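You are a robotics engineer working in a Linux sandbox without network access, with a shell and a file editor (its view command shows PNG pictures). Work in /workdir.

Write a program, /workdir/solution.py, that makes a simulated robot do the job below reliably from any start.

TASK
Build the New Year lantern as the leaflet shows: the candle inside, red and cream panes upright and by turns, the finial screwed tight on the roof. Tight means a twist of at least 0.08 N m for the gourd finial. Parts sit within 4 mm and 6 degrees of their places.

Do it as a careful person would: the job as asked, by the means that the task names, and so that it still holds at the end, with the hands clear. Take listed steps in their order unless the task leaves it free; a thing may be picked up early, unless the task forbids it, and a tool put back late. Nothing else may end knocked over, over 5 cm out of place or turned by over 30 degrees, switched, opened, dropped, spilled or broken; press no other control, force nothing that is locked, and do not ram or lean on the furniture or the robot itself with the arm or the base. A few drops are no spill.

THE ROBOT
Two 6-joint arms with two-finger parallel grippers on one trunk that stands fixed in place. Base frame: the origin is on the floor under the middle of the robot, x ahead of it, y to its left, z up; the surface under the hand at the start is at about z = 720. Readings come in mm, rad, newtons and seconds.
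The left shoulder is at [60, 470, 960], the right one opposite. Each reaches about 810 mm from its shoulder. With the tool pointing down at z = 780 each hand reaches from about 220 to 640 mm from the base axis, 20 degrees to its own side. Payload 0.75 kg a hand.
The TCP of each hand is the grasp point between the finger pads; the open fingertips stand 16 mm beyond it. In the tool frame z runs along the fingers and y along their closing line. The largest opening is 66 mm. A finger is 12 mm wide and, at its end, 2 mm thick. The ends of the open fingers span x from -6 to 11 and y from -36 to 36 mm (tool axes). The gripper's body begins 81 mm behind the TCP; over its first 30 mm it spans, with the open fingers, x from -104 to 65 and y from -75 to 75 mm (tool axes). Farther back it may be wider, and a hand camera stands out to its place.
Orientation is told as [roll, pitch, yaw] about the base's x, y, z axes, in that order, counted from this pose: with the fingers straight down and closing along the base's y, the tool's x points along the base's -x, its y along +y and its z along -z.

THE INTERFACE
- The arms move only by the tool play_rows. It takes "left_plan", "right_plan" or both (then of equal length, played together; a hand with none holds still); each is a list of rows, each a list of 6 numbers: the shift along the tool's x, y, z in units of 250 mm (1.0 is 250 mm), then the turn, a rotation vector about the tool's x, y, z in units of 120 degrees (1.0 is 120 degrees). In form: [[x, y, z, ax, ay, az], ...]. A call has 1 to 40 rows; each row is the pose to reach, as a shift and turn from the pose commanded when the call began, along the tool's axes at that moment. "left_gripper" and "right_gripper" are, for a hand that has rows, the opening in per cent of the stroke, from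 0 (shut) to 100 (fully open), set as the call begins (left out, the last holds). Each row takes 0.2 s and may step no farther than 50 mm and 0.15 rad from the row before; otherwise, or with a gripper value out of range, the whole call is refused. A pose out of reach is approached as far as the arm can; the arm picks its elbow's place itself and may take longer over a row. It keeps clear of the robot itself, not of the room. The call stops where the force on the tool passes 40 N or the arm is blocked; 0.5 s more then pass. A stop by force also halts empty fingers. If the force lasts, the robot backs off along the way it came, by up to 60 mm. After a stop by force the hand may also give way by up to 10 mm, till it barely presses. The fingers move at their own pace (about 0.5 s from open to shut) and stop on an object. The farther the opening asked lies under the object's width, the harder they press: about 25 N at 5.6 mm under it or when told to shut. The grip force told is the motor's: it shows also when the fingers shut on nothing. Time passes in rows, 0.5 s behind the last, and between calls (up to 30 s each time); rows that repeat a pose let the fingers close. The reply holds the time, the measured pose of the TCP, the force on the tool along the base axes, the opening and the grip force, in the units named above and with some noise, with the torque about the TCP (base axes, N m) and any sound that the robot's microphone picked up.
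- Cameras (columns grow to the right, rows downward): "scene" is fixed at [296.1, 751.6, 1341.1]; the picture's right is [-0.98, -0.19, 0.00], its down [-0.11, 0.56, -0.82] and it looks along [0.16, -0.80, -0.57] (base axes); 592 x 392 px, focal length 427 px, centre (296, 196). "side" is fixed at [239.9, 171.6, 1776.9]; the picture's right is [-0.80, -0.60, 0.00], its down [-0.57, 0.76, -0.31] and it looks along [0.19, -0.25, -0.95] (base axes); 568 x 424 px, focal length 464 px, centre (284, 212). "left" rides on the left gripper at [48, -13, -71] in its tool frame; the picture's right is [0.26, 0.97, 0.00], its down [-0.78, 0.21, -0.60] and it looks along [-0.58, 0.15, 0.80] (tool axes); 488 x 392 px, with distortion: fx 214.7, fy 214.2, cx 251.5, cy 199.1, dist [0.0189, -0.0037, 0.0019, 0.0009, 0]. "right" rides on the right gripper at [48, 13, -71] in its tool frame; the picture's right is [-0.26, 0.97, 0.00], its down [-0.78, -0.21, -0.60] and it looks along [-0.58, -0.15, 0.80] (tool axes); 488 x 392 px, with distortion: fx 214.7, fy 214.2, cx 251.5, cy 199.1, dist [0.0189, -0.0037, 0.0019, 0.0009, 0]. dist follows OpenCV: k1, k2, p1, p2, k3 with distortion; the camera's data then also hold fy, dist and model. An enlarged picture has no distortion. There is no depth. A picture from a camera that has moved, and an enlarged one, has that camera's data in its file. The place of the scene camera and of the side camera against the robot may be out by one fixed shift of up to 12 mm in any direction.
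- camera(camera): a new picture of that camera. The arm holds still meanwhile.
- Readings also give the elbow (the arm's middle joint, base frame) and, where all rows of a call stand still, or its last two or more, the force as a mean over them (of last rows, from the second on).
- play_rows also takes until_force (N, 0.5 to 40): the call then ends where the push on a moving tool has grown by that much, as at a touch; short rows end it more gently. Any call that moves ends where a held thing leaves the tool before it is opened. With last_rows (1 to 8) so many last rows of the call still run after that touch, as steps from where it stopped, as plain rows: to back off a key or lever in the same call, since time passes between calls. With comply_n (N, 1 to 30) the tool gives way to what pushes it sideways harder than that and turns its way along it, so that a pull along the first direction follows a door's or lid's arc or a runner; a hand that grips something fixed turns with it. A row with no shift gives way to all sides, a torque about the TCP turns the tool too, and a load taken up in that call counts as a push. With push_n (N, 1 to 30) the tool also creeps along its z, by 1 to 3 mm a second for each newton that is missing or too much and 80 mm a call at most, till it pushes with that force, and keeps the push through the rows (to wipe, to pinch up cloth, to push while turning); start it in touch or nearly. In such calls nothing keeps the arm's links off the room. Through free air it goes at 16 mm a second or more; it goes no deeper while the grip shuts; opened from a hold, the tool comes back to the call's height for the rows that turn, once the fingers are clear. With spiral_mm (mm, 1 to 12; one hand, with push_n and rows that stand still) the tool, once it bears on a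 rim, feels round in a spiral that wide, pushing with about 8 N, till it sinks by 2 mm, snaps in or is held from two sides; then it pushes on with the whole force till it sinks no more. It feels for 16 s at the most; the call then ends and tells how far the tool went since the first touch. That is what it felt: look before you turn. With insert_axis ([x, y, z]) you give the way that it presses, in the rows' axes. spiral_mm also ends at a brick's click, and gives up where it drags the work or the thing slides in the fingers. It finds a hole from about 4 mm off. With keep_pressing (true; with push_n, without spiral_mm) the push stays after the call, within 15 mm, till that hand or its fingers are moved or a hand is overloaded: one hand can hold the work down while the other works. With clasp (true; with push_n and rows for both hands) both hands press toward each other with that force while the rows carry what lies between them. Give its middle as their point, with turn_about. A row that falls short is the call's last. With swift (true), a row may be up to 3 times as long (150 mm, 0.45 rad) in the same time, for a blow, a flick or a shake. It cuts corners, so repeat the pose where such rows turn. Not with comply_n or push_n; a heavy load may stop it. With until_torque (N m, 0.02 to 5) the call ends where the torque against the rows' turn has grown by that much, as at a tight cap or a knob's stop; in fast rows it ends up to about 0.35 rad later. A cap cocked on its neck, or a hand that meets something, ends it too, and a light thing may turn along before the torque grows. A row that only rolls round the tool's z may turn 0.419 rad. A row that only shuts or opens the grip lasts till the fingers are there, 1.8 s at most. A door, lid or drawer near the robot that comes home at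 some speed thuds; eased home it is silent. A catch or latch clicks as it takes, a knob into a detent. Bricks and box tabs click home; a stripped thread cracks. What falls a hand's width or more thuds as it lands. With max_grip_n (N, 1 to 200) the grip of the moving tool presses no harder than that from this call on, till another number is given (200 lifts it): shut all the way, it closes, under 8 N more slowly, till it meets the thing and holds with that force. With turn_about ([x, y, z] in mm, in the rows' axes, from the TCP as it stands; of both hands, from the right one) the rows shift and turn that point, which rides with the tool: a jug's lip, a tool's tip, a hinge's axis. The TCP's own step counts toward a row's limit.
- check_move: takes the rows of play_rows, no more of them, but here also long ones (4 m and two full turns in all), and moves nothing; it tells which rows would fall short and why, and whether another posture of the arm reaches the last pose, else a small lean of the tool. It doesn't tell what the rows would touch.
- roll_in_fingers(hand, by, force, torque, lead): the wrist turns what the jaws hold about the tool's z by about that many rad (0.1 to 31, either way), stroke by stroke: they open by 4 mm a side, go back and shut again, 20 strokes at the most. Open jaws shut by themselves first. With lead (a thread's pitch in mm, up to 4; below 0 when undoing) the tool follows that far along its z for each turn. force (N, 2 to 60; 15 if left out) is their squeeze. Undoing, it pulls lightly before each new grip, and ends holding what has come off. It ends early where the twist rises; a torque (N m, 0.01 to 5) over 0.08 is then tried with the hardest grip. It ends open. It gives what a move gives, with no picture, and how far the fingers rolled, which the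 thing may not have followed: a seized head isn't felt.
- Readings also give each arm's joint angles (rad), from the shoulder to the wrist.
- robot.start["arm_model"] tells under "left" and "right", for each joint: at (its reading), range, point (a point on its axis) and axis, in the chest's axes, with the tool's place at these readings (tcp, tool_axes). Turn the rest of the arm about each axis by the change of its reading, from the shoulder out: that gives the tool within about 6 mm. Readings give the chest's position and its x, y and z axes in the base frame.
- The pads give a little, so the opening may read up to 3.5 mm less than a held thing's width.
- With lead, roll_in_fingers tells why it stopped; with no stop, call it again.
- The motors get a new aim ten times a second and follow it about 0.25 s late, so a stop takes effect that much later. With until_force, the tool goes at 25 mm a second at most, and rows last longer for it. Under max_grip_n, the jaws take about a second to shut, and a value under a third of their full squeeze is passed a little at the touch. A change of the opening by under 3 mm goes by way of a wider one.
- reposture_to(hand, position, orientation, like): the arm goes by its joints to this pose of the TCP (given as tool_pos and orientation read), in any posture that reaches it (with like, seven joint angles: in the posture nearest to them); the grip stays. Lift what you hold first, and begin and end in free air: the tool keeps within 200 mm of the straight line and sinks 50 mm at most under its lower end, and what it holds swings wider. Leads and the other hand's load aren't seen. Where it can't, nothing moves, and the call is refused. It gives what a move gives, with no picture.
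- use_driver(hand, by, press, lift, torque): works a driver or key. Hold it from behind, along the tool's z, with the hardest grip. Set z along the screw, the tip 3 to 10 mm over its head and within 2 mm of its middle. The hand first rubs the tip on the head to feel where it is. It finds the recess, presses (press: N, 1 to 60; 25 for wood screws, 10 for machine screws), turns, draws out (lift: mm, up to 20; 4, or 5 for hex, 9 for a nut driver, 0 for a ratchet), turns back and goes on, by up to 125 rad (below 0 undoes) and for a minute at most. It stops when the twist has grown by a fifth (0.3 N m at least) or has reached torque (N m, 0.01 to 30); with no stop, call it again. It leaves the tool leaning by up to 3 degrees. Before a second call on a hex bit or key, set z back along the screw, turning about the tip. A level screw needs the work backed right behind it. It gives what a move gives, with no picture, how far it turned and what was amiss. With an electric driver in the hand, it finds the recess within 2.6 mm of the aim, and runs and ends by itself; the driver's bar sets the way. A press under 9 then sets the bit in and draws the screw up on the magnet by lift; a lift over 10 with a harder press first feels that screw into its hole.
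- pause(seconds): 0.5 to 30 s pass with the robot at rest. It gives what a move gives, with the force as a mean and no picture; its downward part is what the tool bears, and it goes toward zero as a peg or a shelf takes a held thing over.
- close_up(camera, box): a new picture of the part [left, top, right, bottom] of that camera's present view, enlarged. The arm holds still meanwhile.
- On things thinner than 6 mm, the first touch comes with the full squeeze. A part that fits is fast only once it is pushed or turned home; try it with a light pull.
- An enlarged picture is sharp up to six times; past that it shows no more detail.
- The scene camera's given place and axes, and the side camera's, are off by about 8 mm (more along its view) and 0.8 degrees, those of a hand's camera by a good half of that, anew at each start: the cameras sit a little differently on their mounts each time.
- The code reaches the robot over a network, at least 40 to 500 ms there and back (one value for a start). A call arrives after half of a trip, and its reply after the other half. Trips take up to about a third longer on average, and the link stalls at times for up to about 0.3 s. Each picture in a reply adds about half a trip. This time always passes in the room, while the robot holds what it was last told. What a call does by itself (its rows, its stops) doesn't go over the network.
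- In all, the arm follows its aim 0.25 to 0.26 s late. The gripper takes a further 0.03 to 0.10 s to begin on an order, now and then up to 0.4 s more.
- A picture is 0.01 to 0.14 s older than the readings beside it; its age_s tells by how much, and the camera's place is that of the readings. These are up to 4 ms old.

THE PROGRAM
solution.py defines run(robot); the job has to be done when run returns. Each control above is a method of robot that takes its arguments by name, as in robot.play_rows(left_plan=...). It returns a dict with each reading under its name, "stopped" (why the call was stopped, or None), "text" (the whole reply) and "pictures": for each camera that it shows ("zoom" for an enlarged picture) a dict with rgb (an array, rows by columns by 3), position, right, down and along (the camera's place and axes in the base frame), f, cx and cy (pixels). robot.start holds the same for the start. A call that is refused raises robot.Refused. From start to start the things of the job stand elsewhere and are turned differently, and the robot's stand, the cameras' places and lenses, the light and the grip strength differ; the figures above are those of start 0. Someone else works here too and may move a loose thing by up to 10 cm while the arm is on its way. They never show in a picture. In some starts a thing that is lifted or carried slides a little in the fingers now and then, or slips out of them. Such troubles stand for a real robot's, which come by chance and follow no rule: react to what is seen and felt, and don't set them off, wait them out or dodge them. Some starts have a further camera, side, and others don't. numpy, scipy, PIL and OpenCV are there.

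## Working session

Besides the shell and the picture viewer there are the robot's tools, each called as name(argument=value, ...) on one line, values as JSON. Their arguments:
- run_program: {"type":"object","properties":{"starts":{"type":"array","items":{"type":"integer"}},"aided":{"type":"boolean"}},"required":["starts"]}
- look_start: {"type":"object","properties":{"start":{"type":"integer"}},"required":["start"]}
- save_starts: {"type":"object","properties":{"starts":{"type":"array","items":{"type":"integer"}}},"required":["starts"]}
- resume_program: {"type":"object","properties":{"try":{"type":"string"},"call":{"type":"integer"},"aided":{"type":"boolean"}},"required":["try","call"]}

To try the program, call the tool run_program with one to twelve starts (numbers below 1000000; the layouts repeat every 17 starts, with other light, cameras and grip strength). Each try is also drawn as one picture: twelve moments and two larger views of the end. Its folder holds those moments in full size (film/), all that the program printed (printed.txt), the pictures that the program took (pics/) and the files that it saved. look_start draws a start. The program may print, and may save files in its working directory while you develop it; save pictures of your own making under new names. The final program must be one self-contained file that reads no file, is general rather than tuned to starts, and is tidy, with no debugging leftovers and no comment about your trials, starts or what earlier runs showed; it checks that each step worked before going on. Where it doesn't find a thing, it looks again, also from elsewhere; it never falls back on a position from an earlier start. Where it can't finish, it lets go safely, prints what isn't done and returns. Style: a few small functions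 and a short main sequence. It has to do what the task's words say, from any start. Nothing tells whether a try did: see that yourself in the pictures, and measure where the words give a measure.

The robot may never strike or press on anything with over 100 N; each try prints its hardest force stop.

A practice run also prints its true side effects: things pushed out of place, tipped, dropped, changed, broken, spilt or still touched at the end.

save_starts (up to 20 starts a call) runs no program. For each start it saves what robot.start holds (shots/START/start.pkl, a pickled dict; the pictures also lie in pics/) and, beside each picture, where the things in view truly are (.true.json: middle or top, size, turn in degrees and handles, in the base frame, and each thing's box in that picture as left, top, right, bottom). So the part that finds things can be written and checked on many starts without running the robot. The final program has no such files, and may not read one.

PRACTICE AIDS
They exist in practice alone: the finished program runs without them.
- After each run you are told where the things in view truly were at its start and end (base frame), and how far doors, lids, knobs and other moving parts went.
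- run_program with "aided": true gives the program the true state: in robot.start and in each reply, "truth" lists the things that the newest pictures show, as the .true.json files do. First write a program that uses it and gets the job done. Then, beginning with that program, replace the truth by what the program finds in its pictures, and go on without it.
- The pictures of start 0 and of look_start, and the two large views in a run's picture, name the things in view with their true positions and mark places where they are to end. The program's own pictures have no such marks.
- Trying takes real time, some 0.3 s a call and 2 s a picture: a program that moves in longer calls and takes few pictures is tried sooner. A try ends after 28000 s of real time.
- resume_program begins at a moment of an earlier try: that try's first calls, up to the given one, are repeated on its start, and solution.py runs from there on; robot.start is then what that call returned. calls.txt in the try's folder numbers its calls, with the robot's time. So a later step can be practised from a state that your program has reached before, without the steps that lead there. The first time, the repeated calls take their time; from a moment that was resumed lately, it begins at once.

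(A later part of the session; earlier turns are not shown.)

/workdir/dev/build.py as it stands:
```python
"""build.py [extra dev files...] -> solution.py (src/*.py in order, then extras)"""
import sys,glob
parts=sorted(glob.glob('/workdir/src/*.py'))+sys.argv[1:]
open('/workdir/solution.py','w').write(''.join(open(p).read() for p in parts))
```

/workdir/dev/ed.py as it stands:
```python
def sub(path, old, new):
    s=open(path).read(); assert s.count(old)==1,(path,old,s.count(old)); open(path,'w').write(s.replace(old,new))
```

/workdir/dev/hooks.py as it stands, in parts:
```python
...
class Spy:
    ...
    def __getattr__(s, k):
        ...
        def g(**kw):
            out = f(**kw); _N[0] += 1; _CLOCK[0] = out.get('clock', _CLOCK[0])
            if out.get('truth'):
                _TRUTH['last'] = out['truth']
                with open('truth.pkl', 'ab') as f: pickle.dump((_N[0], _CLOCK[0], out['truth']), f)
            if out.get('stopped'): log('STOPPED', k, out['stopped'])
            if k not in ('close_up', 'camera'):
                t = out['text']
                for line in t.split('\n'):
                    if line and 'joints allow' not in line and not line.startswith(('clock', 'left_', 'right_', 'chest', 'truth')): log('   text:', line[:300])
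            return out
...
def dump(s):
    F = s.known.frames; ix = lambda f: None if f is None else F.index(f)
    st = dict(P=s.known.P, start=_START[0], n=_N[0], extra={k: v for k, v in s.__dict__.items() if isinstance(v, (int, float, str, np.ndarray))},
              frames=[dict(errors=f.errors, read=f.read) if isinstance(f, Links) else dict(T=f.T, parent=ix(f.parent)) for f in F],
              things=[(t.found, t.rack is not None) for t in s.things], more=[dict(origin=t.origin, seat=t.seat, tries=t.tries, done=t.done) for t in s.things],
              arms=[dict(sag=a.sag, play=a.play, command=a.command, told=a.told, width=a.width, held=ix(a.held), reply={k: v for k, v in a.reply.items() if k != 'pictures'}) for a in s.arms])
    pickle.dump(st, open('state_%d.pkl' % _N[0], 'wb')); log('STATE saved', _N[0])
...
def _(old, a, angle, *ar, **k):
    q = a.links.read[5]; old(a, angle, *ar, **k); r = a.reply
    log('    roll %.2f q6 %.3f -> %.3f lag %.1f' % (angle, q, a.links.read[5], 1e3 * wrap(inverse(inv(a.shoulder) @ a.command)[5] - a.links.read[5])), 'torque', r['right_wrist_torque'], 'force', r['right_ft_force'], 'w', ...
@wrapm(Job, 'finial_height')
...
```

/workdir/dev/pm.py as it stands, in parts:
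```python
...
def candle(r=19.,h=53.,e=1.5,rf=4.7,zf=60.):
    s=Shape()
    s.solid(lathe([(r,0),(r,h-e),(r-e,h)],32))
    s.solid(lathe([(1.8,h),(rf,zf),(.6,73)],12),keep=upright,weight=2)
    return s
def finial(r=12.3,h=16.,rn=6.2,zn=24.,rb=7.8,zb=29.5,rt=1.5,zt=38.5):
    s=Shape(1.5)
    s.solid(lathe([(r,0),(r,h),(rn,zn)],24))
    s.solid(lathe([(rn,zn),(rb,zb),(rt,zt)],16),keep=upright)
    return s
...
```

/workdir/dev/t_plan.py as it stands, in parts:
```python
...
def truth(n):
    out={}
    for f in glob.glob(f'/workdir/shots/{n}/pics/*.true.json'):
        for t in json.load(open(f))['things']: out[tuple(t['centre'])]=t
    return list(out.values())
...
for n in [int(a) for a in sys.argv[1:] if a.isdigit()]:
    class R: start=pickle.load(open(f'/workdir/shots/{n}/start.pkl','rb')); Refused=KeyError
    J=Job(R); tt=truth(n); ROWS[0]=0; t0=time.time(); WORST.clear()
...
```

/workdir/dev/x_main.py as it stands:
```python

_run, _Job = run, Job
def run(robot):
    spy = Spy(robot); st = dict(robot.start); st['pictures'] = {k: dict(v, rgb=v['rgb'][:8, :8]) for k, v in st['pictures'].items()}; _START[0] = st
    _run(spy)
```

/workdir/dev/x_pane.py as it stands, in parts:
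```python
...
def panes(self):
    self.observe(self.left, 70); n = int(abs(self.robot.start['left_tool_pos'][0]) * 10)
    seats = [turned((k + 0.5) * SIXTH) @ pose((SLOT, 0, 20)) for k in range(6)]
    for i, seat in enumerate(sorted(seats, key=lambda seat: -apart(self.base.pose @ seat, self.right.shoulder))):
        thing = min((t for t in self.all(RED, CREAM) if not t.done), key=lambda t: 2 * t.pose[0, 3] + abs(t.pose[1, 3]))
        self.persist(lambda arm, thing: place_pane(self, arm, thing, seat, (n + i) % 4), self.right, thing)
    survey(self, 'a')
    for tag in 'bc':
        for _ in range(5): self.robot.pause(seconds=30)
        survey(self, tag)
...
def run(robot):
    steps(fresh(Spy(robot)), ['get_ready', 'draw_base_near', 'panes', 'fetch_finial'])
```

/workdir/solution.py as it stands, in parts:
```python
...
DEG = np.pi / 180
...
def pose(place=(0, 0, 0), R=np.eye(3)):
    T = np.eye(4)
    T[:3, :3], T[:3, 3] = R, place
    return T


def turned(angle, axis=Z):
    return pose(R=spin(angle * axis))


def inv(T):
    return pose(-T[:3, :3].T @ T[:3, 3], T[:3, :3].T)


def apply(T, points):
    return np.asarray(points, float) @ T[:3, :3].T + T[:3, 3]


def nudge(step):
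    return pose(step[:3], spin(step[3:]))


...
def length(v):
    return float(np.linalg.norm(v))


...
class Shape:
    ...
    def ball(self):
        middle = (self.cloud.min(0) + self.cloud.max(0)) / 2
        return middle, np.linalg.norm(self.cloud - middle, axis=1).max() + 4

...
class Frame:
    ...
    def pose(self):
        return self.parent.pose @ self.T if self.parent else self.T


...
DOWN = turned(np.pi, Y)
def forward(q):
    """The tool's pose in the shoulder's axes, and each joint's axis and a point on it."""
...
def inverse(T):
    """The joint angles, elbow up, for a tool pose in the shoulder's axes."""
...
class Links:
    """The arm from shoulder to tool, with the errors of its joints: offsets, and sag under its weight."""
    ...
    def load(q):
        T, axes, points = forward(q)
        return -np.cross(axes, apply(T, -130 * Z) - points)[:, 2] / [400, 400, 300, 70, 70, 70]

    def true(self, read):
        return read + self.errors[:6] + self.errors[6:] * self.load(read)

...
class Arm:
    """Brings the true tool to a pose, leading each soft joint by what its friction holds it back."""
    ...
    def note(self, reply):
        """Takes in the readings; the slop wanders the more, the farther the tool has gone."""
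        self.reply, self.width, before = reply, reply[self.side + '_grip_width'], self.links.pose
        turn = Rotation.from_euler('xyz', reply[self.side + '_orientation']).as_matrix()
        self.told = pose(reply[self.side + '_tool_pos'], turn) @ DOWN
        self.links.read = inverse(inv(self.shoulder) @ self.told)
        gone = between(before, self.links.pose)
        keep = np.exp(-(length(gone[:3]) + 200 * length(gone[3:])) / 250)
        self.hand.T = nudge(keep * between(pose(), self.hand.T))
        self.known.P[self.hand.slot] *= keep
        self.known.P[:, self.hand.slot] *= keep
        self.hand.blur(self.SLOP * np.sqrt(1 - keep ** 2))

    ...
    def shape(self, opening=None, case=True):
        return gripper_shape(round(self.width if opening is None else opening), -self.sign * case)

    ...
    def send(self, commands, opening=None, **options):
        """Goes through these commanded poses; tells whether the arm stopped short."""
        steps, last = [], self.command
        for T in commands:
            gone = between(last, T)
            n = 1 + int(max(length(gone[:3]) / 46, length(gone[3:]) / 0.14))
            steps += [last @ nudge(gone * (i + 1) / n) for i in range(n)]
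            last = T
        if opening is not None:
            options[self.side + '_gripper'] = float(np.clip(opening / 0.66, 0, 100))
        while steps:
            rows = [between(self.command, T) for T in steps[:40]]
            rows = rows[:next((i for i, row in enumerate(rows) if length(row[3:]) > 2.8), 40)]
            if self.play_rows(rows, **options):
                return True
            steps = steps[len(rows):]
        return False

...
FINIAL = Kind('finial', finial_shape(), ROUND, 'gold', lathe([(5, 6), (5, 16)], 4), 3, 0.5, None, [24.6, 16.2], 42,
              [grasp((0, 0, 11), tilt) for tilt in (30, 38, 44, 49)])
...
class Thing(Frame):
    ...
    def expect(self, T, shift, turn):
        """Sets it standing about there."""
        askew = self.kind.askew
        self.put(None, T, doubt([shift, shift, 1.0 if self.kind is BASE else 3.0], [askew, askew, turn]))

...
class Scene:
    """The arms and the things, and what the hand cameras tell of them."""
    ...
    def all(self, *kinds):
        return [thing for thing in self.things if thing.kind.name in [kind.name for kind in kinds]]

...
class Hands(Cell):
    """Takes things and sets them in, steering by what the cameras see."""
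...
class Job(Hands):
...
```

run_program(starts=[0,4,5,6,7,13,10,16], aided=true)

```text
start 0: the program crashed; ended at 0 s after 0 calls; force stops 0; side effects: none; picture: runs/020_start0/film.png
truly, at the start (base frame, mm): lantern base middle [535.0, -50.0, 739.0], turned -90.0 degrees; lantern post middle [450.0, 365.0, 798.0], turned -90.0 degrees; lantern post middle [450.0, 325.0, 798.0], turned -90.0 degrees; lantern post middle [450.0, 285.0, 798.0], turned -90.0 degrees; lantern post middle [450.0, 245.0, 798.0], turned -90.0 degrees; lantern post middle [450.0, 205.0, 798.0], turned -90.0 degrees; lantern post middle [450.0, 165.0, 798.0], turned -90.0 degrees; lantern crown middle [605.0, 295.0, 742.0], turned -90.0 degrees; battery candle middle [520.0, 170.0, 761.0], turned -90.0 degrees; red lantern pane middle [442.0, -283.0, 787.0], turned -90.0 degrees; cream lantern pane middle [442.0, -447.0, 787.0], turned -90.0 degrees; red lantern pane middle [442.0, -365.0, 787.0], turned -90.0 degrees; cream lantern pane middle [495.0, -283.0, 787.0], turned -90.0 degrees; red lantern pane middle [501.0, -447.0, 787.0], turned -90.0 degrees; cream lantern pane middle [495.0, -365.0, 787.0], turned -90.0 degrees; lantern roof middle [616.0, -365.0, 765.0], turned -90.0 degrees
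truly, at the end (base frame, mm): lantern base middle [535.0, -50.0, 739.0], turned -90.0 degrees; lantern post middle [450.0, 365.0, 798.0], turned -90.0 degrees; lantern post middle [450.0, 325.0, 798.0], turned -90.0 degrees; lantern post middle [450.0, 285.0, 798.0], turned -90.0 degrees; lantern post middle [450.0, 245.0, 798.0], turned -90.0 degrees; lantern post middle [450.0, 205.0, 798.0], turned -90.0 degrees; lantern post middle [450.0, 165.0, 798.0], turned -90.0 degrees; lantern crown middle [605.0, 295.0, 742.0], turned -90.0 degrees; battery candle middle [520.0, 170.0, 761.0], turned -90.0 degrees; red lantern pane middle [442.0, -283.0, 787.0], turned -90.0 degrees; cream lantern pane middle [442.0, -447.0, 787.0], turned -90.0 degrees; red lantern pane middle [442.0, -365.0, 787.0], turned -90.0 degrees; cream lantern pane middle [495.0, -283.0, 787.0], turned -90.0 degrees; red lantern pane middle [501.0, -447.0, 787.0], turned -90.0 degrees; cream lantern pane middle [495.0, -365.0, 787.0], turned -90.0 degrees; lantern roof middle [616.0, -365.0, 765.0], turned -90.0 degrees
Traceback (most recent call last):
  File "solution.py", line 1707, in run
    steps(fresh(Spy(robot)), ['get_ready', 'draw_base_near', 'panes', 'fetch_finial'])
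    ~~~~~^^^^^^^^^^^^^^^^^^^^^^^^^^^^^^^^^^^^^^^^^^^^^^^^^^^^^^^^^^^^^^^^^^^^^^^^^^^^^
  File "solution.py", line 1632, in steps
    if not job.carry_out(getattr(job, name)): break
           ~~~~~~~~~~~~~^^^^^^^^^^^^^^^^^^^^
  File "solution.py", line 1535, in <lambda>
    setattr(cls, name, lambda *a, **k: f(old, *a, **k))
                                       ~^^^^^^^^^^^^^^
  File "solution.py", line 1622, in _
    log('STEP', step.__name__); r = old(s, logged); dump(s); audit(s, step.__name__)
                                    ~~~^^^^^^^^^^^
  File "solution.py", line 1457, in carry_out
    step()
    ~~~~^^
  File "solution.py", line 1619, in logged
    try: step()
         ~~~~^^
  File "solution.py", line 1307, in get_ready
    arm.anchor()
    ~~~~~~~~~~^^
  File "solution.py", line 679, in anchor
    self.note(self.robot.reposture_to(hand=self.side, position=self.command[:3, 3].tolist(), orientation=angles.tolist(),
              ~~~~~~~~~~~~~~~~~~~~~~~^^^^^^^^^^^^^^^^^^^^^^^^^^^^^^^^^^^^^^^^^^^^^^^^^^^^^^^^^^^^^^^^^^^^^^^^^^^^^^^^^^^^
  File "solution.py", line 1500, in g
    out = f(**kw); _N[0] += 1; _CLOCK[0] = out.get('clock', _CLOCK[0])
          ^
UnboundLocalError: cannot access local variable 'f' where it is not associated with a value

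start 4: the program crashed; ended at 0 s after 0 calls; force stops 0; side effects: none; picture: runs/020_start4/film.png
truly, at the start (base frame, mm): lantern base middle [535.0, 50.0, 739.0], turned -90.0 degrees; lantern post middle [450.0, 465.0, 798.0], turned -90.0 degrees; lantern post middle [450.0, 425.0, 798.0], turned -90.0 degrees; lantern post middle [450.0, 385.0, 798.0], turned -90.0 degrees; lantern post middle [450.0, 345.0, 798.0], turned -90.0 degrees; lantern post middle [450.0, 305.0, 798.0], turned -90.0 degrees; lantern post middle [450.0, 265.0, 798.0], turned -90.0 degrees; lantern crown middle [710.0, 403.0, 739.0], turned -161.0 degrees; battery candle middle [520.0, 270.0, 761.0], turned -90.0 degrees; red lantern pane middle [442.0, -183.0, 787.0], turned -90.0 degrees; cream lantern pane middle [442.0, -347.0, 787.0], turned -90.0 degrees; red lantern pane middle [442.0, -265.0, 787.0], turned -90.0 degrees; cream lantern pane middle [495.0, -183.0, 787.0], turned -90.0 degrees; red lantern pane middle [495.0, -347.0, 787.0], turned -90.0 degrees; cream lantern pane middle [495.0, -265.0, 787.0], turned -90.0 degrees; lantern roof middle [642.0, -327.0, 765.0], turned 16.0 degrees
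truly, at the end (base frame, mm): lantern base middle [535.0, 50.0, 739.0], turned -90.0 degrees; lantern post middle [450.0, 465.0, 798.0], turned -90.0 degrees; lantern post middle [450.0, 425.0, 798.0], turned -90.0 degrees; lantern post middle [450.0, 385.0, 798.0], turned -90.0 degrees; lantern post middle [450.0, 345.0, 798.0], turned -90.0 degrees; lantern post middle [450.0, 305.0, 798.0], turned -90.0 degrees; lantern post middle [450.0, 265.0, 798.0], turned -90.0 degrees; lantern crown middle [710.0, 403.0, 739.0], turned -161.0 degrees; battery candle middle [520.0, 270.0, 761.0], turned -90.0 degrees; red lantern pane middle [442.0, -183.0, 787.0], turned -90.0 degrees; cream lantern pane middle [442.0, -347.0, 787.0], turned -90.0 degrees; red lantern pane middle [442.0, -265.0, 787.0], turned -90.0 degrees; cream lantern pane middle [495.0, -183.0, 787.0], turned -90.0 degrees; red lantern pane middle [495.0, -347.0, 787.0], turned -90.0 degrees; cream lantern pane middle [495.0, -265.0, 787.0], turned -90.0 degrees; lantern roof middle [642.0, -327.0, 765.0], turned 16.0 degrees
Traceback (most recent call last):
  File "solution.py", line 1707, in run
    steps(fresh(Spy(robot)), ['get_ready', 'draw_base_near', 'panes', 'fetch_finial'])
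    ~~~~~^^^^^^^^^^^^^^^^^^^^^^^^^^^^^^^^^^^^^^^^^^^^^^^^^^^^^^^^^^^^^^^^^^^^^^^^^^^^^
  File "solution.py", line 1632, in steps
    if not job.carry_out(getattr(job, name)): break
           ~~~~~~~~~~~~~^^^^^^^^^^^^^^^^^^^^
  File "solution.py", line 1535, in <lambda>
    setattr(cls, name, lambda *a, **k: f(old, *a, **k))
                                       ~^^^^^^^^^^^^^^
  File "solution.py", line 1622, in _
    log('STEP', step.__name__); r = old(s, logged); dump(s); audit(s, step.__name__)
                                    ~~~^^^^^^^^^^^
  File "solution.py", line 1457, in carry_out
    step()
    ~~~~^^
  File "solution.py", line 1619, in logged
    try: step()
         ~~~~^^
  File "solution.py", line 1307, in get_ready
    arm.anchor()
    ~~~~~~~~~~^^
  File "solution.py", line 679, in anchor
    self.note(self.robot.reposture_to(hand=self.side, position=self.command[:3, 3].tolist(), orientation=angles.tolist(),
              ~~~~~~~~~~~~~~~~~~~~~~~^^^^^^^^^^^^^^^^^^^^^^^^^^^^^^^^^^^^^^^^^^^^^^^^^^^^^^^^^^^^^^^^^^^^^^^^^^^^^^^^^^^^
  File "solution.py", line 1500, in g
    out = f(**kw); _N[0] += 1; _CLOCK[0] = out.get('clock', _CLOCK[0])
          ^
UnboundLocalError: cannot access local variable 'f' where it is not associated with a value

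start 5: the program crashed; ended at 0 s after 0 calls; force stops 0; side effects: none; picture: runs/020_start5/film.png
truly, at the start (base frame, mm): lantern base middle [334.0, 12.0, 739.0], turned 84.0 degrees; lantern post middle [450.0, 415.0, 798.0], turned -90.0 degrees; lantern post middle [450.0, 375.0, 798.0], turned -90.0 degrees; lantern post middle [450.0, 335.0, 798.0], turned -90.0 degrees; lantern post middle [450.0, 295.0, 798.0], turned -90.0 degrees; lantern post middle [450.0, 255.0, 798.0], turned -90.0 degrees; lantern post middle [450.0, 215.0, 798.0], turned -90.0 degrees; lantern crown middle [605.0, 345.0, 742.0], turned -90.0 degrees; battery candle middle [520.0, 220.0, 761.0], turned -90.0 degrees; red lantern pane middle [442.0, -233.0, 787.0], turned -90.0 degrees; cream lantern pane middle [442.0, -397.0, 787.0], turned -90.0 degrees; red lantern pane middle [442.0, -315.0, 787.0], turned -90.0 degrees; cream lantern pane middle [495.0, -233.0, 787.0], turned -90.0 degrees; red lantern pane middle [495.0, -397.0, 787.0], turned -90.0 degrees; cream lantern pane middle [495.0, -315.0, 787.0], turned -90.0 degrees; lantern roof middle [623.0, -354.0, 765.0], turned -85.0 degrees
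truly, at the end (base frame, mm): lantern base middle [334.0, 12.0, 739.0], turned 84.0 degrees; lantern post middle [450.0, 415.0, 798.0], turned -90.0 degrees; lantern post middle [450.0, 375.0, 798.0], turned -90.0 degrees; lantern post middle [450.0, 335.0, 798.0], turned -90.0 degrees; lantern post middle [450.0, 295.0, 798.0], turned -90.0 degrees; lantern post middle [450.0, 255.0, 798.0], turned -90.0 degrees; lantern post middle [450.0, 215.0, 798.0], turned -90.0 degrees; lantern crown middle [605.0, 345.0, 742.0], turned -90.0 degrees; battery candle middle [520.0, 220.0, 761.0], turned -90.0 degrees; red lantern pane middle [442.0, -233.0, 787.0], turned -90.0 degrees; cream lantern pane middle [442.0, -397.0, 787.0], turned -90.0 degrees; red lantern pane middle [442.0, -315.0, 787.0], turned -90.0 degrees; cream lantern pane middle [495.0, -233.0, 787.0], turned -90.0 degrees; red lantern pane middle [495.0, -397.0, 787.0], turned -90.0 degrees; cream lantern pane middle [495.0, -315.0, 787.0], turned -90.0 degrees; lantern roof middle [623.0, -354.0, 765.0], turned -85.0 degrees
Traceback (most recent call last):
  File "solution.py", line 1707, in run
    steps(fresh(Spy(robot)), ['get_ready', 'draw_base_near', 'panes', 'fetch_finial'])
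    ~~~~~^^^^^^^^^^^^^^^^^^^^^^^^^^^^^^^^^^^^^^^^^^^^^^^^^^^^^^^^^^^^^^^^^^^^^^^^^^^^^
  File "solution.py", line 1632, in steps
    if not job.carry_out(getattr(job, name)): break
           ~~~~~~~~~~~~~^^^^^^^^^^^^^^^^^^^^
  File "solution.py", line 1535, in <lambda>
    setattr(cls, name, lambda *a, **k: f(old, *a, **k))
                                       ~^^^^^^^^^^^^^^
  File "solution.py", line 1622, in _
    log('STEP', step.__name__); r = old(s, logged); dump(s); audit(s, step.__name__)
                                    ~~~^^^^^^^^^^^
  File "solution.py", line 1457, in carry_out
    step()
    ~~~~^^
  File "solution.py", line 1619, in logged
    try: step()
         ~~~~^^
  File "solution.py", line 1307, in get_ready
    arm.anchor()
    ~~~~~~~~~~^^
  File "solution.py", line 679, in anchor
    self.note(self.robot.reposture_to(hand=self.side, position=self.command[:3, 3].tolist(), orientation=angles.tolist(),
              ~~~~~~~~~~~~~~~~~~~~~~~^^^^^^^^^^^^^^^^^^^^^^^^^^^^^^^^^^^^^^^^^^^^^^^^^^^^^^^^^^^^^^^^^^^^^^^^^^^^^^^^^^^^
  File "solution.py", line 1500, in g
    out = f(**kw); _N[0] += 1; _CLOCK[0] = out.get('clock', _CLOCK[0])
          ^
UnboundLocalError: cannot access local variable 'f' where it is not associated with a value

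start 6: the program crashed; ended at 0 s after 0 calls; force stops 0; side effects: none; picture: runs/020_start6/film.png
truly, at the start (base frame, mm): lantern base middle [535.0, -50.0, 739.0], turned -90.0 degrees; lantern post middle [450.0, 365.0, 798.0], turned -90.0 degrees; lantern post middle [450.0, 325.0, 798.0], turned -90.0 degrees; lantern post middle [450.0, 285.0, 798.0], turned -90.0 degrees; lantern post middle [450.0, 245.0, 798.0], turned -90.0 degrees; lantern post middle [450.0, 205.0, 798.0], turned -90.0 degrees; lantern post middle [450.0, 165.0, 798.0], turned -90.0 degrees; lantern crown middle [674.0, 359.0, 739.0], turned -101.0 degrees; battery candle middle [520.0, 170.0, 761.0], turned -90.0 degrees; red lantern pane middle [442.0, -283.0, 787.0], turned -90.0 degrees; cream lantern pane middle [442.0, -447.0, 787.0], turned -90.0 degrees; red lantern pane middle [442.0, -365.0, 787.0], turned -90.0 degrees; cream lantern pane middle [495.0, -283.0, 787.0], turned -90.0 degrees; red lantern pane middle [501.0, -447.0, 787.0], turned -90.0 degrees; cream lantern pane middle [495.0, -365.0, 787.0], turned -90.0 degrees; lantern roof middle [616.0, -365.0, 765.0], turned -90.0 degrees
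truly, at the end (base frame, mm): lantern base middle [535.0, -50.0, 739.0], turned -90.0 degrees; lantern post middle [450.0, 365.0, 798.0], turned -90.0 degrees; lantern post middle [450.0, 325.0, 798.0], turned -90.0 degrees; lantern post middle [450.0, 285.0, 798.0], turned -90.0 degrees; lantern post middle [450.0, 245.0, 798.0], turned -90.0 degrees; lantern post middle [450.0, 205.0, 798.0], turned -90.0 degrees; lantern post middle [450.0, 165.0, 798.0], turned -90.0 degrees; lantern crown middle [674.0, 359.0, 739.0], turned -101.0 degrees; battery candle middle [520.0, 170.0, 761.0], turned -90.0 degrees; red lantern pane middle [442.0, -283.0, 787.0], turned -90.0 degrees; cream lantern pane middle [442.0, -447.0, 787.0], turned -90.0 degrees; red lantern pane middle [442.0, -365.0, 787.0], turned -90.0 degrees; cream lantern pane middle [495.0, -283.0, 787.0], turned -90.0 degrees; red lantern pane middle [501.0, -447.0, 787.0], turned -90.0 degrees; cream lantern pane middle [495.0, -365.0, 787.0], turned -90.0 degrees; lantern roof middle [616.0, -365.0, 765.0], turned -90.0 degrees
Traceback (most recent call last):
  File "solution.py", line 1707, in run
    steps(fresh(Spy(robot)), ['get_ready', 'draw_base_near', 'panes', 'fetch_finial'])
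    ~~~~~^^^^^^^^^^^^^^^^^^^^^^^^^^^^^^^^^^^^^^^^^^^^^^^^^^^^^^^^^^^^^^^^^^^^^^^^^^^^^
  File "solution.py", line 1632, in steps
    if not job.carry_out(getattr(job, name)): break
           ~~~~~~~~~~~~~^^^^^^^^^^^^^^^^^^^^
  File "solution.py", line 1535, in <lambda>
    setattr(cls, name, lambda *a, **k: f(old, *a, **k))
                                       ~^^^^^^^^^^^^^^
  File "solution.py", line 1622, in _
    log('STEP', step.__name__); r = old(s, logged); dump(s); audit(s, step.__name__)
                                    ~~~^^^^^^^^^^^
  File "solution.py", line 1457, in carry_out
    step()
    ~~~~^^
  File "solution.py", line 1619, in logged
    try: step()
         ~~~~^^
  File "solution.py", line 1307, in get_ready
    arm.anchor()
    ~~~~~~~~~~^^
  File "solution.py", line 679, in anchor
    self.note(self.robot.reposture_to(hand=self.side, position=self.command[:3, 3].tolist(), orientation=angles.tolist(),
              ~~~~~~~~~~~~~~~~~~~~~~~^^^^^^^^^^^^^^^^^^^^^^^^^^^^^^^^^^^^^^^^^^^^^^^^^^^^^^^^^^^^^^^^^^^^^^^^^^^^^^^^^^^^
  File "solution.py", line 1500, in g
    out = f(**kw); _N[0] += 1; _CLOCK[0] = out.get('clock', _CLOCK[0])
          ^
UnboundLocalError: cannot access local variable 'f' where it is not associated with a value

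start 7: the program crashed; ended at 0 s after 0 calls; force stops 0; side effects: none; picture: runs/020_start7/film.png
truly, at the start (base frame, mm): lantern base middle [339.0, 9.0, 739.0], turned -38.0 degrees; lantern post middle [450.0, 415.0, 798.0], turned -90.0 degrees; lantern post middle [450.0, 375.0, 798.0], turned -90.0 degrees; lantern post middle [450.0, 335.0, 798.0], turned -90.0 degrees; lantern post middle [450.0, 295.0, 798.0], turned -90.0 degrees; lantern post middle [450.0, 255.0, 798.0], turned -90.0 degrees; lantern post middle [450.0, 215.0, 798.0], turned -90.0 degrees; lantern crown middle [664.0, 374.0, 741.0], turned 82.0 degrees; battery candle middle [520.0, 220.0, 761.0], turned -90.0 degrees; red lantern pane middle [442.0, -233.0, 787.0], turned -90.0 degrees; cream lantern pane middle [442.0, -397.0, 787.0], turned -90.0 degrees; red lantern pane middle [442.0, -315.0, 787.0], turned -90.0 degrees; cream lantern pane middle [495.0, -233.0, 787.0], turned -90.0 degrees; red lantern pane middle [495.0, -397.0, 787.0], turned -90.0 degrees; cream lantern pane middle [495.0, -315.0, 787.0], turned -90.0 degrees; lantern roof middle [638.0, -346.0, 765.0], turned 154.0 degrees
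truly, at the end (base frame, mm): lantern base middle [339.0, 9.0, 739.0], turned -38.0 degrees; lantern post middle [450.0, 415.0, 798.0], turned -90.0 degrees; lantern post middle [450.0, 375.0, 798.0], turned -90.0 degrees; lantern post middle [450.0, 335.0, 798.0], turned -90.0 degrees; lantern post middle [450.0, 295.0, 798.0], turned -90.0 degrees; lantern post middle [450.0, 255.0, 798.0], turned -90.0 degrees; lantern post middle [450.0, 215.0, 798.0], turned -90.0 degrees; lantern crown middle [664.0, 374.0, 741.0], turned 82.0 degrees; battery candle middle [520.0, 220.0, 761.0], turned -90.0 degrees; red lantern pane middle [442.0, -233.0, 787.0], turned -90.0 degrees; cream lantern pane middle [442.0, -397.0, 787.0], turned -90.0 degrees; red lantern pane middle [442.0, -315.0, 787.0], turned -90.0 degrees; cream lantern pane middle [495.0, -233.0, 787.0], turned -90.0 degrees; red lantern pane middle [495.0, -397.0, 787.0], turned -90.0 degrees; cream lantern pane middle [495.0, -315.0, 787.0], turned -90.0 degrees; lantern roof middle [638.0, -346.0, 765.0], turned 154.0 degrees
Traceback (most recent call last):
  File "solution.py", line 1707, in run
    steps(fresh(Spy(robot)), ['get_ready', 'draw_base_near', 'panes', 'fetch_finial'])
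    ~~~~~^^^^^^^^^^^^^^^^^^^^^^^^^^^^^^^^^^^^^^^^^^^^^^^^^^^^^^^^^^^^^^^^^^^^^^^^^^^^^
  File "solution.py", line 1632, in steps
    if not job.carry_out(getattr(job, name)): break
           ~~~~~~~~~~~~~^^^^^^^^^^^^^^^^^^^^
  File "solution.py", line 1535, in <lambda>
    setattr(cls, name, lambda *a, **k: f(old, *a, **k))
                                       ~^^^^^^^^^^^^^^
  File "solution.py", line 1622, in _
    log('STEP', step.__name__); r = old(s, logged); dump(s); audit(s, step.__name__)
                                    ~~~^^^^^^^^^^^
  File "solution.py", line 1457, in carry_out
    step()
    ~~~~^^
  File "solution.py", line 1619, in logged
    try: step()
         ~~~~^^
  File "solution.py", line 1307, in get_ready
    arm.anchor()
    ~~~~~~~~~~^^
  File "solution.py", line 679, in anchor
    self.note(self.robot.reposture_to(hand=self.side, position=self.command[:3, 3].tolist(), orientation=angles.tolist(),
              ~~~~~~~~~~~~~~~~~~~~~~~^^^^^^^^^^^^^^^^^^^^^^^^^^^^^^^^^^^^^^^^^^^^^^^^^^^^^^^^^^^^^^^^^^^^^^^^^^^^^^^^^^^^
  File "solution.py", line 1500, in g
    out = f(**kw); _N[0] += 1; _CLOCK[0] = out.get('clock', _CLOCK[0])
          ^
UnboundLocalError: cannot access local variable 'f' where it is not associated with a value

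start 13: the program crashed; ended at 0 s after 0 calls; force stops 0; side effects: none; picture: runs/020_start13/film.png
truly, at the start (base frame, mm): lantern base middle [535.0, 0.0, 739.0], turned -90.0 degrees; lantern post middle [450.0, 415.0, 798.0], turned -90.0 degrees; lantern post middle [450.0, 375.0, 798.0], turned -90.0 degrees; lantern post middle [450.0, 335.0, 798.0], turned -90.0 degrees; lantern post middle [450.0, 295.0, 798.0], turned -90.0 degrees; lantern post middle [450.0, 255.0, 798.0], turned -90.0 degrees; lantern post middle [450.0, 215.0, 798.0], turned -90.0 degrees; lantern crown middle [605.0, 345.0, 742.0], turned -90.0 degrees; battery candle middle [520.0, 220.0, 761.0], turned -90.0 degrees; red lantern pane middle [442.0, -233.0, 787.0], turned -90.0 degrees; cream lantern pane middle [442.0, -397.0, 787.0], turned -90.0 degrees; red lantern pane middle [442.0, -315.0, 787.0], turned -90.0 degrees; cream lantern pane middle [495.0, -233.0, 787.0], turned -90.0 degrees; red lantern pane middle [495.0, -397.0, 787.0], turned -90.0 degrees; cream lantern pane middle [495.0, -315.0, 787.0], turned -90.0 degrees; lantern roof middle [641.0, -328.0, 765.0], turned -172.0 degrees
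truly, at the end (base frame, mm): lantern base middle [535.0, 0.0, 739.0], turned -90.0 degrees; lantern post middle [450.0, 415.0, 798.0], turned -90.0 degrees; lantern post middle [450.0, 375.0, 798.0], turned -90.0 degrees; lantern post middle [450.0, 335.0, 798.0], turned -90.0 degrees; lantern post middle [450.0, 295.0, 798.0], turned -90.0 degrees; lantern post middle [450.0, 255.0, 798.0], turned -90.0 degrees; lantern post middle [450.0, 215.0, 798.0], turned -90.0 degrees; lantern crown middle [605.0, 345.0, 742.0], turned -90.0 degrees; battery candle middle [520.0, 220.0, 761.0], turned -90.0 degrees; red lantern pane middle [442.0, -233.0, 787.0], turned -90.0 degrees; cream lantern pane middle [442.0, -397.0, 787.0], turned -90.0 degrees; red lantern pane middle [442.0, -315.0, 787.0], turned -90.0 degrees; cream lantern pane middle [495.0, -233.0, 787.0], turned -90.0 degrees; red lantern pane middle [495.0, -397.0, 787.0], turned -90.0 degrees; cream lantern pane middle [495.0, -315.0, 787.0], turned -90.0 degrees; lantern roof middle [641.0, -328.0, 765.0], turned -172.0 degrees
Traceback (most recent call last):
  File "solution.py", line 1707, in run
    steps(fresh(Spy(robot)), ['get_ready', 'draw_base_near', 'panes', 'fetch_finial'])
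    ~~~~~^^^^^^^^^^^^^^^^^^^^^^^^^^^^^^^^^^^^^^^^^^^^^^^^^^^^^^^^^^^^^^^^^^^^^^^^^^^^^
  File "solution.py", line 1632, in steps
    if not job.carry_out(getattr(job, name)): break
           ~~~~~~~~~~~~~^^^^^^^^^^^^^^^^^^^^
  File "solution.py", line 1535, in <lambda>
    setattr(cls, name, lambda *a, **k: f(old, *a, **k))
                                       ~^^^^^^^^^^^^^^
  File "solution.py", line 1622, in _
    log('STEP', step.__name__); r = old(s, logged); dump(s); audit(s, step.__name__)
                                    ~~~^^^^^^^^^^^
  File "solution.py", line 1457, in carry_out
    step()
    ~~~~^^
  File "solution.py", line 1619, in logged
    try: step()
         ~~~~^^
  File "solution.py", line 1307, in get_ready
    arm.anchor()
    ~~~~~~~~~~^^
  File "solution.py", line 679, in anchor
    self.note(self.robot.reposture_to(hand=self.side, position=self.command[:3, 3].tolist(), orientation=angles.tolist(),
              ~~~~~~~~~~~~~~~~~~~~~~~^^^^^^^^^^^^^^^^^^^^^^^^^^^^^^^^^^^^^^^^^^^^^^^^^^^^^^^^^^^^^^^^^^^^^^^^^^^^^^^^^^^^
  File "solution.py", line 1500, in g
    out = f(**kw); _N[0] += 1; _CLOCK[0] = out.get('clock', _CLOCK[0])
          ^
UnboundLocalError: cannot access local variable 'f' where it is not associated with a value

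start 10: the program crashed; ended at 0 s after 0 calls; force stops 0; side effects: none; picture: runs/020_start10/film.png
truly, at the start (base frame, mm): lantern base middle [535.0, 50.0, 739.0], turned -90.0 degrees; lantern post middle [450.0, 465.0, 798.0], turned -90.0 degrees; lantern post middle [450.0, 425.0, 798.0], turned -90.0 degrees; lantern post middle [450.0, 385.0, 798.0], turned -90.0 degrees; lantern post middle [450.0, 345.0, 798.0], turned -90.0 degrees; lantern post middle [450.0, 305.0, 798.0], turned -90.0 degrees; lantern post middle [450.0, 265.0, 798.0], turned -90.0 degrees; lantern crown middle [605.0, 395.0, 742.0], turned -90.0 degrees; battery candle middle [520.0, 270.0, 761.0], turned -90.0 degrees; red lantern pane middle [442.0, -183.0, 787.0], turned -90.0 degrees; cream lantern pane middle [442.0, -347.0, 787.0], turned -90.0 degrees; red lantern pane middle [442.0, -265.0, 787.0], turned -90.0 degrees; cream lantern pane middle [495.0, -183.0, 787.0], turned -90.0 degrees; red lantern pane middle [495.0, -347.0, 787.0], turned -90.0 degrees; cream lantern pane middle [495.0, -265.0, 787.0], turned -90.0 degrees; lantern roof middle [643.0, -300.0, 765.0], turned 90.0 degrees
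truly, at the end (base frame, mm): lantern base middle [535.0, 50.0, 739.0], turned -90.0 degrees; lantern post middle [450.0, 465.0, 798.0], turned -90.0 degrees; lantern post middle [450.0, 425.0, 798.0], turned -90.0 degrees; lantern post middle [450.0, 385.0, 798.0], turned -90.0 degrees; lantern post middle [450.0, 345.0, 798.0], turned -90.0 degrees; lantern post middle [450.0, 305.0, 798.0], turned -90.0 degrees; lantern post middle [450.0, 265.0, 798.0], turned -90.0 degrees; lantern crown middle [605.0, 395.0, 742.0], turned -90.0 degrees; battery candle middle [520.0, 270.0, 761.0], turned -90.0 degrees; red lantern pane middle [442.0, -183.0, 787.0], turned -90.0 degrees; cream lantern pane middle [442.0, -347.0, 787.0], turned -90.0 degrees; red lantern pane middle [442.0, -265.0, 787.0], turned -90.0 degrees; cream lantern pane middle [495.0, -183.0, 787.0], turned -90.0 degrees; red lantern pane middle [495.0, -347.0, 787.0], turned -90.0 degrees; cream lantern pane middle [495.0, -265.0, 787.0], turned -90.0 degrees; lantern roof middle [643.0, -300.0, 765.0], turned 90.0 degrees
Traceback (most recent call last):
  File "solution.py", line 1707, in run
    steps(fresh(Spy(robot)), ['get_ready', 'draw_base_near', 'panes', 'fetch_finial'])
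    ~~~~~^^^^^^^^^^^^^^^^^^^^^^^^^^^^^^^^^^^^^^^^^^^^^^^^^^^^^^^^^^^^^^^^^^^^^^^^^^^^^
  File "solution.py", line 1632, in steps
    if not job.carry_out(getattr(job, name)): break
           ~~~~~~~~~~~~~^^^^^^^^^^^^^^^^^^^^
  File "solution.py", line 1535, in <lambda>
    setattr(cls, name, lambda *a, **k: f(old, *a, **k))
                                       ~^^^^^^^^^^^^^^
  File "solution.py", line 1622, in _
    log('STEP', step.__name__); r = old(s, logged); dump(s); audit(s, step.__name__)
                                    ~~~^^^^^^^^^^^
  File "solution.py", line 1457, in carry_out
    step()
    ~~~~^^
  File "solution.py", line 1619, in logged
    try: step()
         ~~~~^^
  File "solution.py", line 1307, in get_ready
    arm.anchor()
    ~~~~~~~~~~^^
  File "solution.py", line 679, in anchor
    self.note(self.robot.reposture_to(hand=self.side, position=self.command[:3, 3].tolist(), orientation=angles.tolist(),
              ~~~~~~~~~~~~~~~~~~~~~~~^^^^^^^^^^^^^^^^^^^^^^^^^^^^^^^^^^^^^^^^^^^^^^^^^^^^^^^^^^^^^^^^^^^^^^^^^^^^^^^^^^^^
  File "solution.py", line 1500, in g
    out = f(**kw); _N[0] += 1; _CLOCK[0] = out.get('clock', _CLOCK[0])
          ^
UnboundLocalError: cannot access local variable 'f' where it is not associated with a value

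start 16: the program crashed; ended at 0 s after 0 calls; force stops 0; side effects: none; picture: runs/020_start16/film.png
truly, at the start (base frame, mm): lantern base middle [343.0, -11.0, 739.0], turned 163.0 degrees; lantern post middle [450.0, 465.0, 798.0], turned -90.0 degrees; lantern post middle [450.0, 425.0, 798.0], turned -90.0 degrees; lantern post middle [450.0, 385.0, 798.0], turned -90.0 degrees; lantern post middle [450.0, 345.0, 798.0], turned -90.0 degrees; lantern post middle [450.0, 305.0, 798.0], turned -90.0 degrees; lantern post middle [450.0, 265.0, 798.0], turned -90.0 degrees; lantern crown middle [605.0, 395.0, 742.0], turned -90.0 degrees; battery candle middle [520.0, 270.0, 761.0], turned -90.0 degrees; red lantern pane middle [442.0, -183.0, 787.0], turned -90.0 degrees; cream lantern pane middle [442.0, -347.0, 787.0], turned -90.0 degrees; red lantern pane middle [442.0, -265.0, 787.0], turned -90.0 degrees; cream lantern pane middle [495.0, -183.0, 787.0], turned -90.0 degrees; red lantern pane middle [495.0, -347.0, 787.0], turned -90.0 degrees; cream lantern pane middle [495.0, -265.0, 787.0], turned -90.0 degrees; lantern roof middle [627.0, -307.0, 765.0], turned -166.0 degrees
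truly, at the end (base frame, mm): lantern base middle [343.0, -11.0, 739.0], turned 163.0 degrees; lantern post middle [450.0, 465.0, 798.0], turned -90.0 degrees; lantern post middle [450.0, 425.0, 798.0], turned -90.0 degrees; lantern post middle [450.0, 385.0, 798.0], turned -90.0 degrees; lantern post middle [450.0, 345.0, 798.0], turned -90.0 degrees; lantern post middle [450.0, 305.0, 798.0], turned -90.0 degrees; lantern post middle [450.0, 265.0, 798.0], turned -90.0 degrees; lantern crown middle [605.0, 395.0, 742.0], turned -90.0 degrees; battery candle middle [520.0, 270.0, 761.0], turned -90.0 degrees; red lantern pane middle [442.0, -183.0, 787.0], turned -90.0 degrees; cream lantern pane middle [442.0, -347.0, 787.0], turned -90.0 degrees; red lantern pane middle [442.0, -265.0, 787.0], turned -90.0 degrees; cream lantern pane middle [495.0, -183.0, 787.0], turned -90.0 degrees; red lantern pane middle [495.0, -347.0, 787.0], turned -90.0 degrees; cream lantern pane middle [495.0, -265.0, 787.0], turned -90.0 degrees; lantern roof middle [627.0, -307.0, 765.0], turned -166.0 degrees
Traceback (most recent call last):
  File "solution.py", line 1707, in run
    steps(fresh(Spy(robot)), ['get_ready', 'draw_base_near', 'panes', 'fetch_finial'])
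    ~~~~~^^^^^^^^^^^^^^^^^^^^^^^^^^^^^^^^^^^^^^^^^^^^^^^^^^^^^^^^^^^^^^^^^^^^^^^^^^^^^
  File "solution.py", line 1632, in steps
    if not job.carry_out(getattr(job, name)): break
           ~~~~~~~~~~~~~^^^^^^^^^^^^^^^^^^^^
  File "solution.py", line 1535, in <lambda>
    setattr(cls, name, lambda *a, **k: f(old, *a, **k))
                                       ~^^^^^^^^^^^^^^
  File "solution.py", line 1622, in _
    log('STEP', step.__name__); r = old(s, logged); dump(s); audit(s, step.__name__)
                                    ~~~^^^^^^^^^^^
  File "solution.py", line 1457, in carry_out
    step()
    ~~~~^^
  File "solution.py", line 1619, in logged
    try: step()
         ~~~~^^
  File "solution.py", line 1307, in get_ready
    arm.anchor()
    ~~~~~~~~~~^^
  File "solution.py", line 679, in anchor
    self.note(self.robot.reposture_to(hand=self.side, position=self.command[:3, 3].tolist(), orientation=angles.tolist(),
              ~~~~~~~~~~~~~~~~~~~~~~~^^^^^^^^^^^^^^^^^^^^^^^^^^^^^^^^^^^^^^^^^^^^^^^^^^^^^^^^^^^^^^^^^^^^^^^^^^^^^^^^^^^^
  File "solution.py", line 1500, in g
    out = f(**kw); _N[0] += 1; _CLOCK[0] = out.get('clock', _CLOCK[0])
          ^
UnboundLocalError: cannot access local variable 'f' where it is not associated with a value
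```

```bash
cd /workdir && python3 - <<'E'
exec(open('dev/ed.py').read())
sub('dev/hooks.py',"with open('truth.pkl', 'ab') as f: pickle.dump((_N[0], _CLOCK[0], out['truth']), f)","with open('truth.pkl', 'ab') as fh: pickle.dump((_N[0], _CLOCK[0], out['truth']), fh)")
E
cat > dev/smoke.py <<'E'
"""smoke.py N: runs /workdir/solution.py against a kinematic fake robot with perfect vision"""
import os,sys,glob,json,pickle
os.makedirs('/workdir/tmp/t',exist_ok=True); os.chdir('/workdir/tmp/t')
exec(compile(open('/workdir/solution.py').read(),'solution.py','exec'))
n=int(sys.argv[1]); TT={}
for f in glob.glob(f'/workdir/shots/{n}/pics/*.true.json'):
    for t in json.load(open(f))['things']: TT[tuple(t['centre'])]=t
TT=list(TT.values()); JOB=[None]; CALLS={}
class Robot:
    Refused=KeyError
    start=pickle.load(open(f'/workdir/shots/{n}/start.pkl','rb'))
    def __init__(s):
        s.r={k:v for k,v in s.start.items() if k!='pictures'}; s.r.update(text='',stopped=None,truth=TT); s.cmd={}
    def out(s,name): CALLS[name]=CALLS.get(name,0)+1; return dict(s.r)
    def put(s,side):
        arm=getattr(JOB[0],side); q=inverse(inv(arm.shoulder)@s.cmd[side]); q=q+Arm.SAG*Links.load(q); T=arm.shoulder@forward(q)[0]
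        s.r[side+'_tool_pos']=T[:3,3].tolist(); s.r[side+'_orientation']=Rotation.from_matrix((T@inv(DOWN))[:3,:3]).as_euler('xyz').tolist()
    def reposture_to(s,hand,position,orientation,like):
        s.cmd[hand]=pose(position,Rotation.from_euler('xyz',orientation).as_matrix())@DOWN; s.put(hand); return s.out('repo')
    def play_rows(s,**k):
        side='left' if 'left_plan' in k else 'right'; json.dumps(k); rows=np.array(k[side+'_plan'])*np.repeat([250,120*DEG],3); assert 0<len(rows)<=40
        s.cmd[side]=s.cmd[side]@nudge(rows[-1]); s.put(side); g=k.get(side+'_gripper'); J=JOB[0]; arm=getattr(J,side)
        if g is not None: s.r[side+'_grip_width']=g*.66 if g else min(J.things,key=lambda t:length(apply(t.pose,t.shape.ball[0])-arm.pose[:3,3])-t.shape.ball[1]*(t is J.base and not J.candle.done)*.5 if not hasattr(arm,'want') else t is not arm.want).kind.widths[0]-1
        if len(rows)==1 and abs(rows[0][5]-0.04)<1e-6 and s.r[side+'_grip_width']<30 and J.finial.T[2,3]<70.2: s.r['right_wrist_torque']=[0,0,.3]
        else: s.r['right_wrist_torque']=[0,0,0.]
        if J.finial.parent is J.roof and rows[-1][5]>2 and s.r[side+'_grip_width']<30:
            J.finial.T[2,3]=max(J.finial.T[2,3]-.85,69.8)
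            if J.finial.T[2,3]<69.9: s.cmd[side]=s.cmd[side]@turned(-2); s.put(side); return dict(s.out('rows'),stopped='torque')
        return s.out('rows')
    def pause(s,seconds): return s.out('pause')
    def camera(s,camera): return s.out('cam')
_init=Job.__init__
def init(s,robot):
    _init(s,robot); JOB[0]=s; tt=list(TT); y0=np.mean([x['centre'][1] for x in TT if 'post' in x['name']])-315
    for t in s.things:
        if t.kind is FINIAL: t.expect(pose((680,y0+220,722)),1,1); continue
        m=next(x for x in tt if all(w in x['name'] for w in t.kind.name.split())); tt.remove(m)
        t.expect(pose((*m['centre'][:2],m['centre'][2]-m['size'][2]/2))@turned((m['yaw']+90*('pane' in m['name']))*DEG),1,1)
Job.__init__=init
_take=Hands.take
def take(s,arm,t,*a): arm.want=t; return _take(s,arm,t,*a)
Hands.take=take
Arm.PLAY=Arm.PLAY*0.01
FAIL=[int(a) for a in sys.argv[2:]]; LOOKS=[0]
def look(s,arm,t,*a,**k):
    LOOKS[0]+=1; return [] if FAIL and FAIL[0]<=LOOKS[0]<FAIL[1] else [t,*a]
Scene.look=look; Scene.look_at_fingers=lambda s,a:True
def search(s,arm,kinds):
    for t in s.all(*kinds): t.found=True
Scene.search=search
run(Robot()); print(CALLS,LOOKS)
E
python3 dev/build.py && python3 dev/smoke.py 0; python3 dev/smoke.py 0 30 40; python3 dev/build.py dev/hooks.py dev/x_main.py && python3 dev/smoke.py 4; grep -c . tmp/t/log.txt; grep "AUDIT" tmp/t/log.txt | tail -1 | cut -c1-200; python3 dev/build.py dev/hooks.py dev/x_pane.py && python3 dev/smoke.py 4;  grep "PANE\|SURVEY\|FAILED" tmp/t/log.txt | cut -c1-200
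```

```text
The lantern is built.
{'repo': 3, 'rows': 257} [185]
The lantern is built.
{'repo': 3, 'rows': 269} [196]
The lantern is built.
{'repo': 3, 'rows': 257, 'cam': 10} [185]
583
[270 0 11] AUDIT withdraw base [535.0, 50.0, 739.0] -90.0 []
{'repo': 2, 'rows': 121, 'cam': 7, 'pause': 10} [87]
[40 0 2] PANE 2 red pane8 foot 0.0 z 0.0 lean 0.0 middle 0.0
[55 0 2] PANE 3 red pane9 foot -0.0 z 0.0 lean -0.0 middle -0.0
[66 0 2] PANE 0 cream pane12 foot 0.0 z 0.0 lean 0.0 middle 0.0
[79 0 2] PANE 1 cream pane11 foot -0.0 z 0.0 lean -0.0 middle -0.0
[91 0 3] PANE 2 cream pane13 foot 0.0 z 0.0 lean 0.0 middle 0.0
[106 0 3] PANE 3 red pane10 foot -0.0 z 0.0 lean -0.0 middle -0.0
[108 0 3] SURVEY a [('red pane8', 'foot 0.0 z 0.0 lean 0.0 middle 0.0'), ('red pane9', 'foot -0.0 z 0.0 lean -0.0 middle -0.0'), ('red pane10', 'foot -0.0 z 0.0 lean -0.0 middle -0.0'), ('cream pane11
[116 0 3] SURVEY b [('red pane8', 'foot 0.0 z 0.0 lean 0.0 middle 0.0'), ('red pane9', 'foot -0.0 z 0.0 lean -0.0 middle -0.0'), ('red pane10', 'foot -0.0 z 0.0 lean -0.0 middle -0.0'), ('cream pane11
[124 0 3] SURVEY c [('red pane8', 'foot 0.0 z 0.0 lean 0.0 middle 0.0'), ('red pane9', 'foot -0.0 z 0.0 lean -0.0 middle -0.0'), ('red pane10', 'foot -0.0 z 0.0 lean -0.0 middle -0.0'), ('cream pane11
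```

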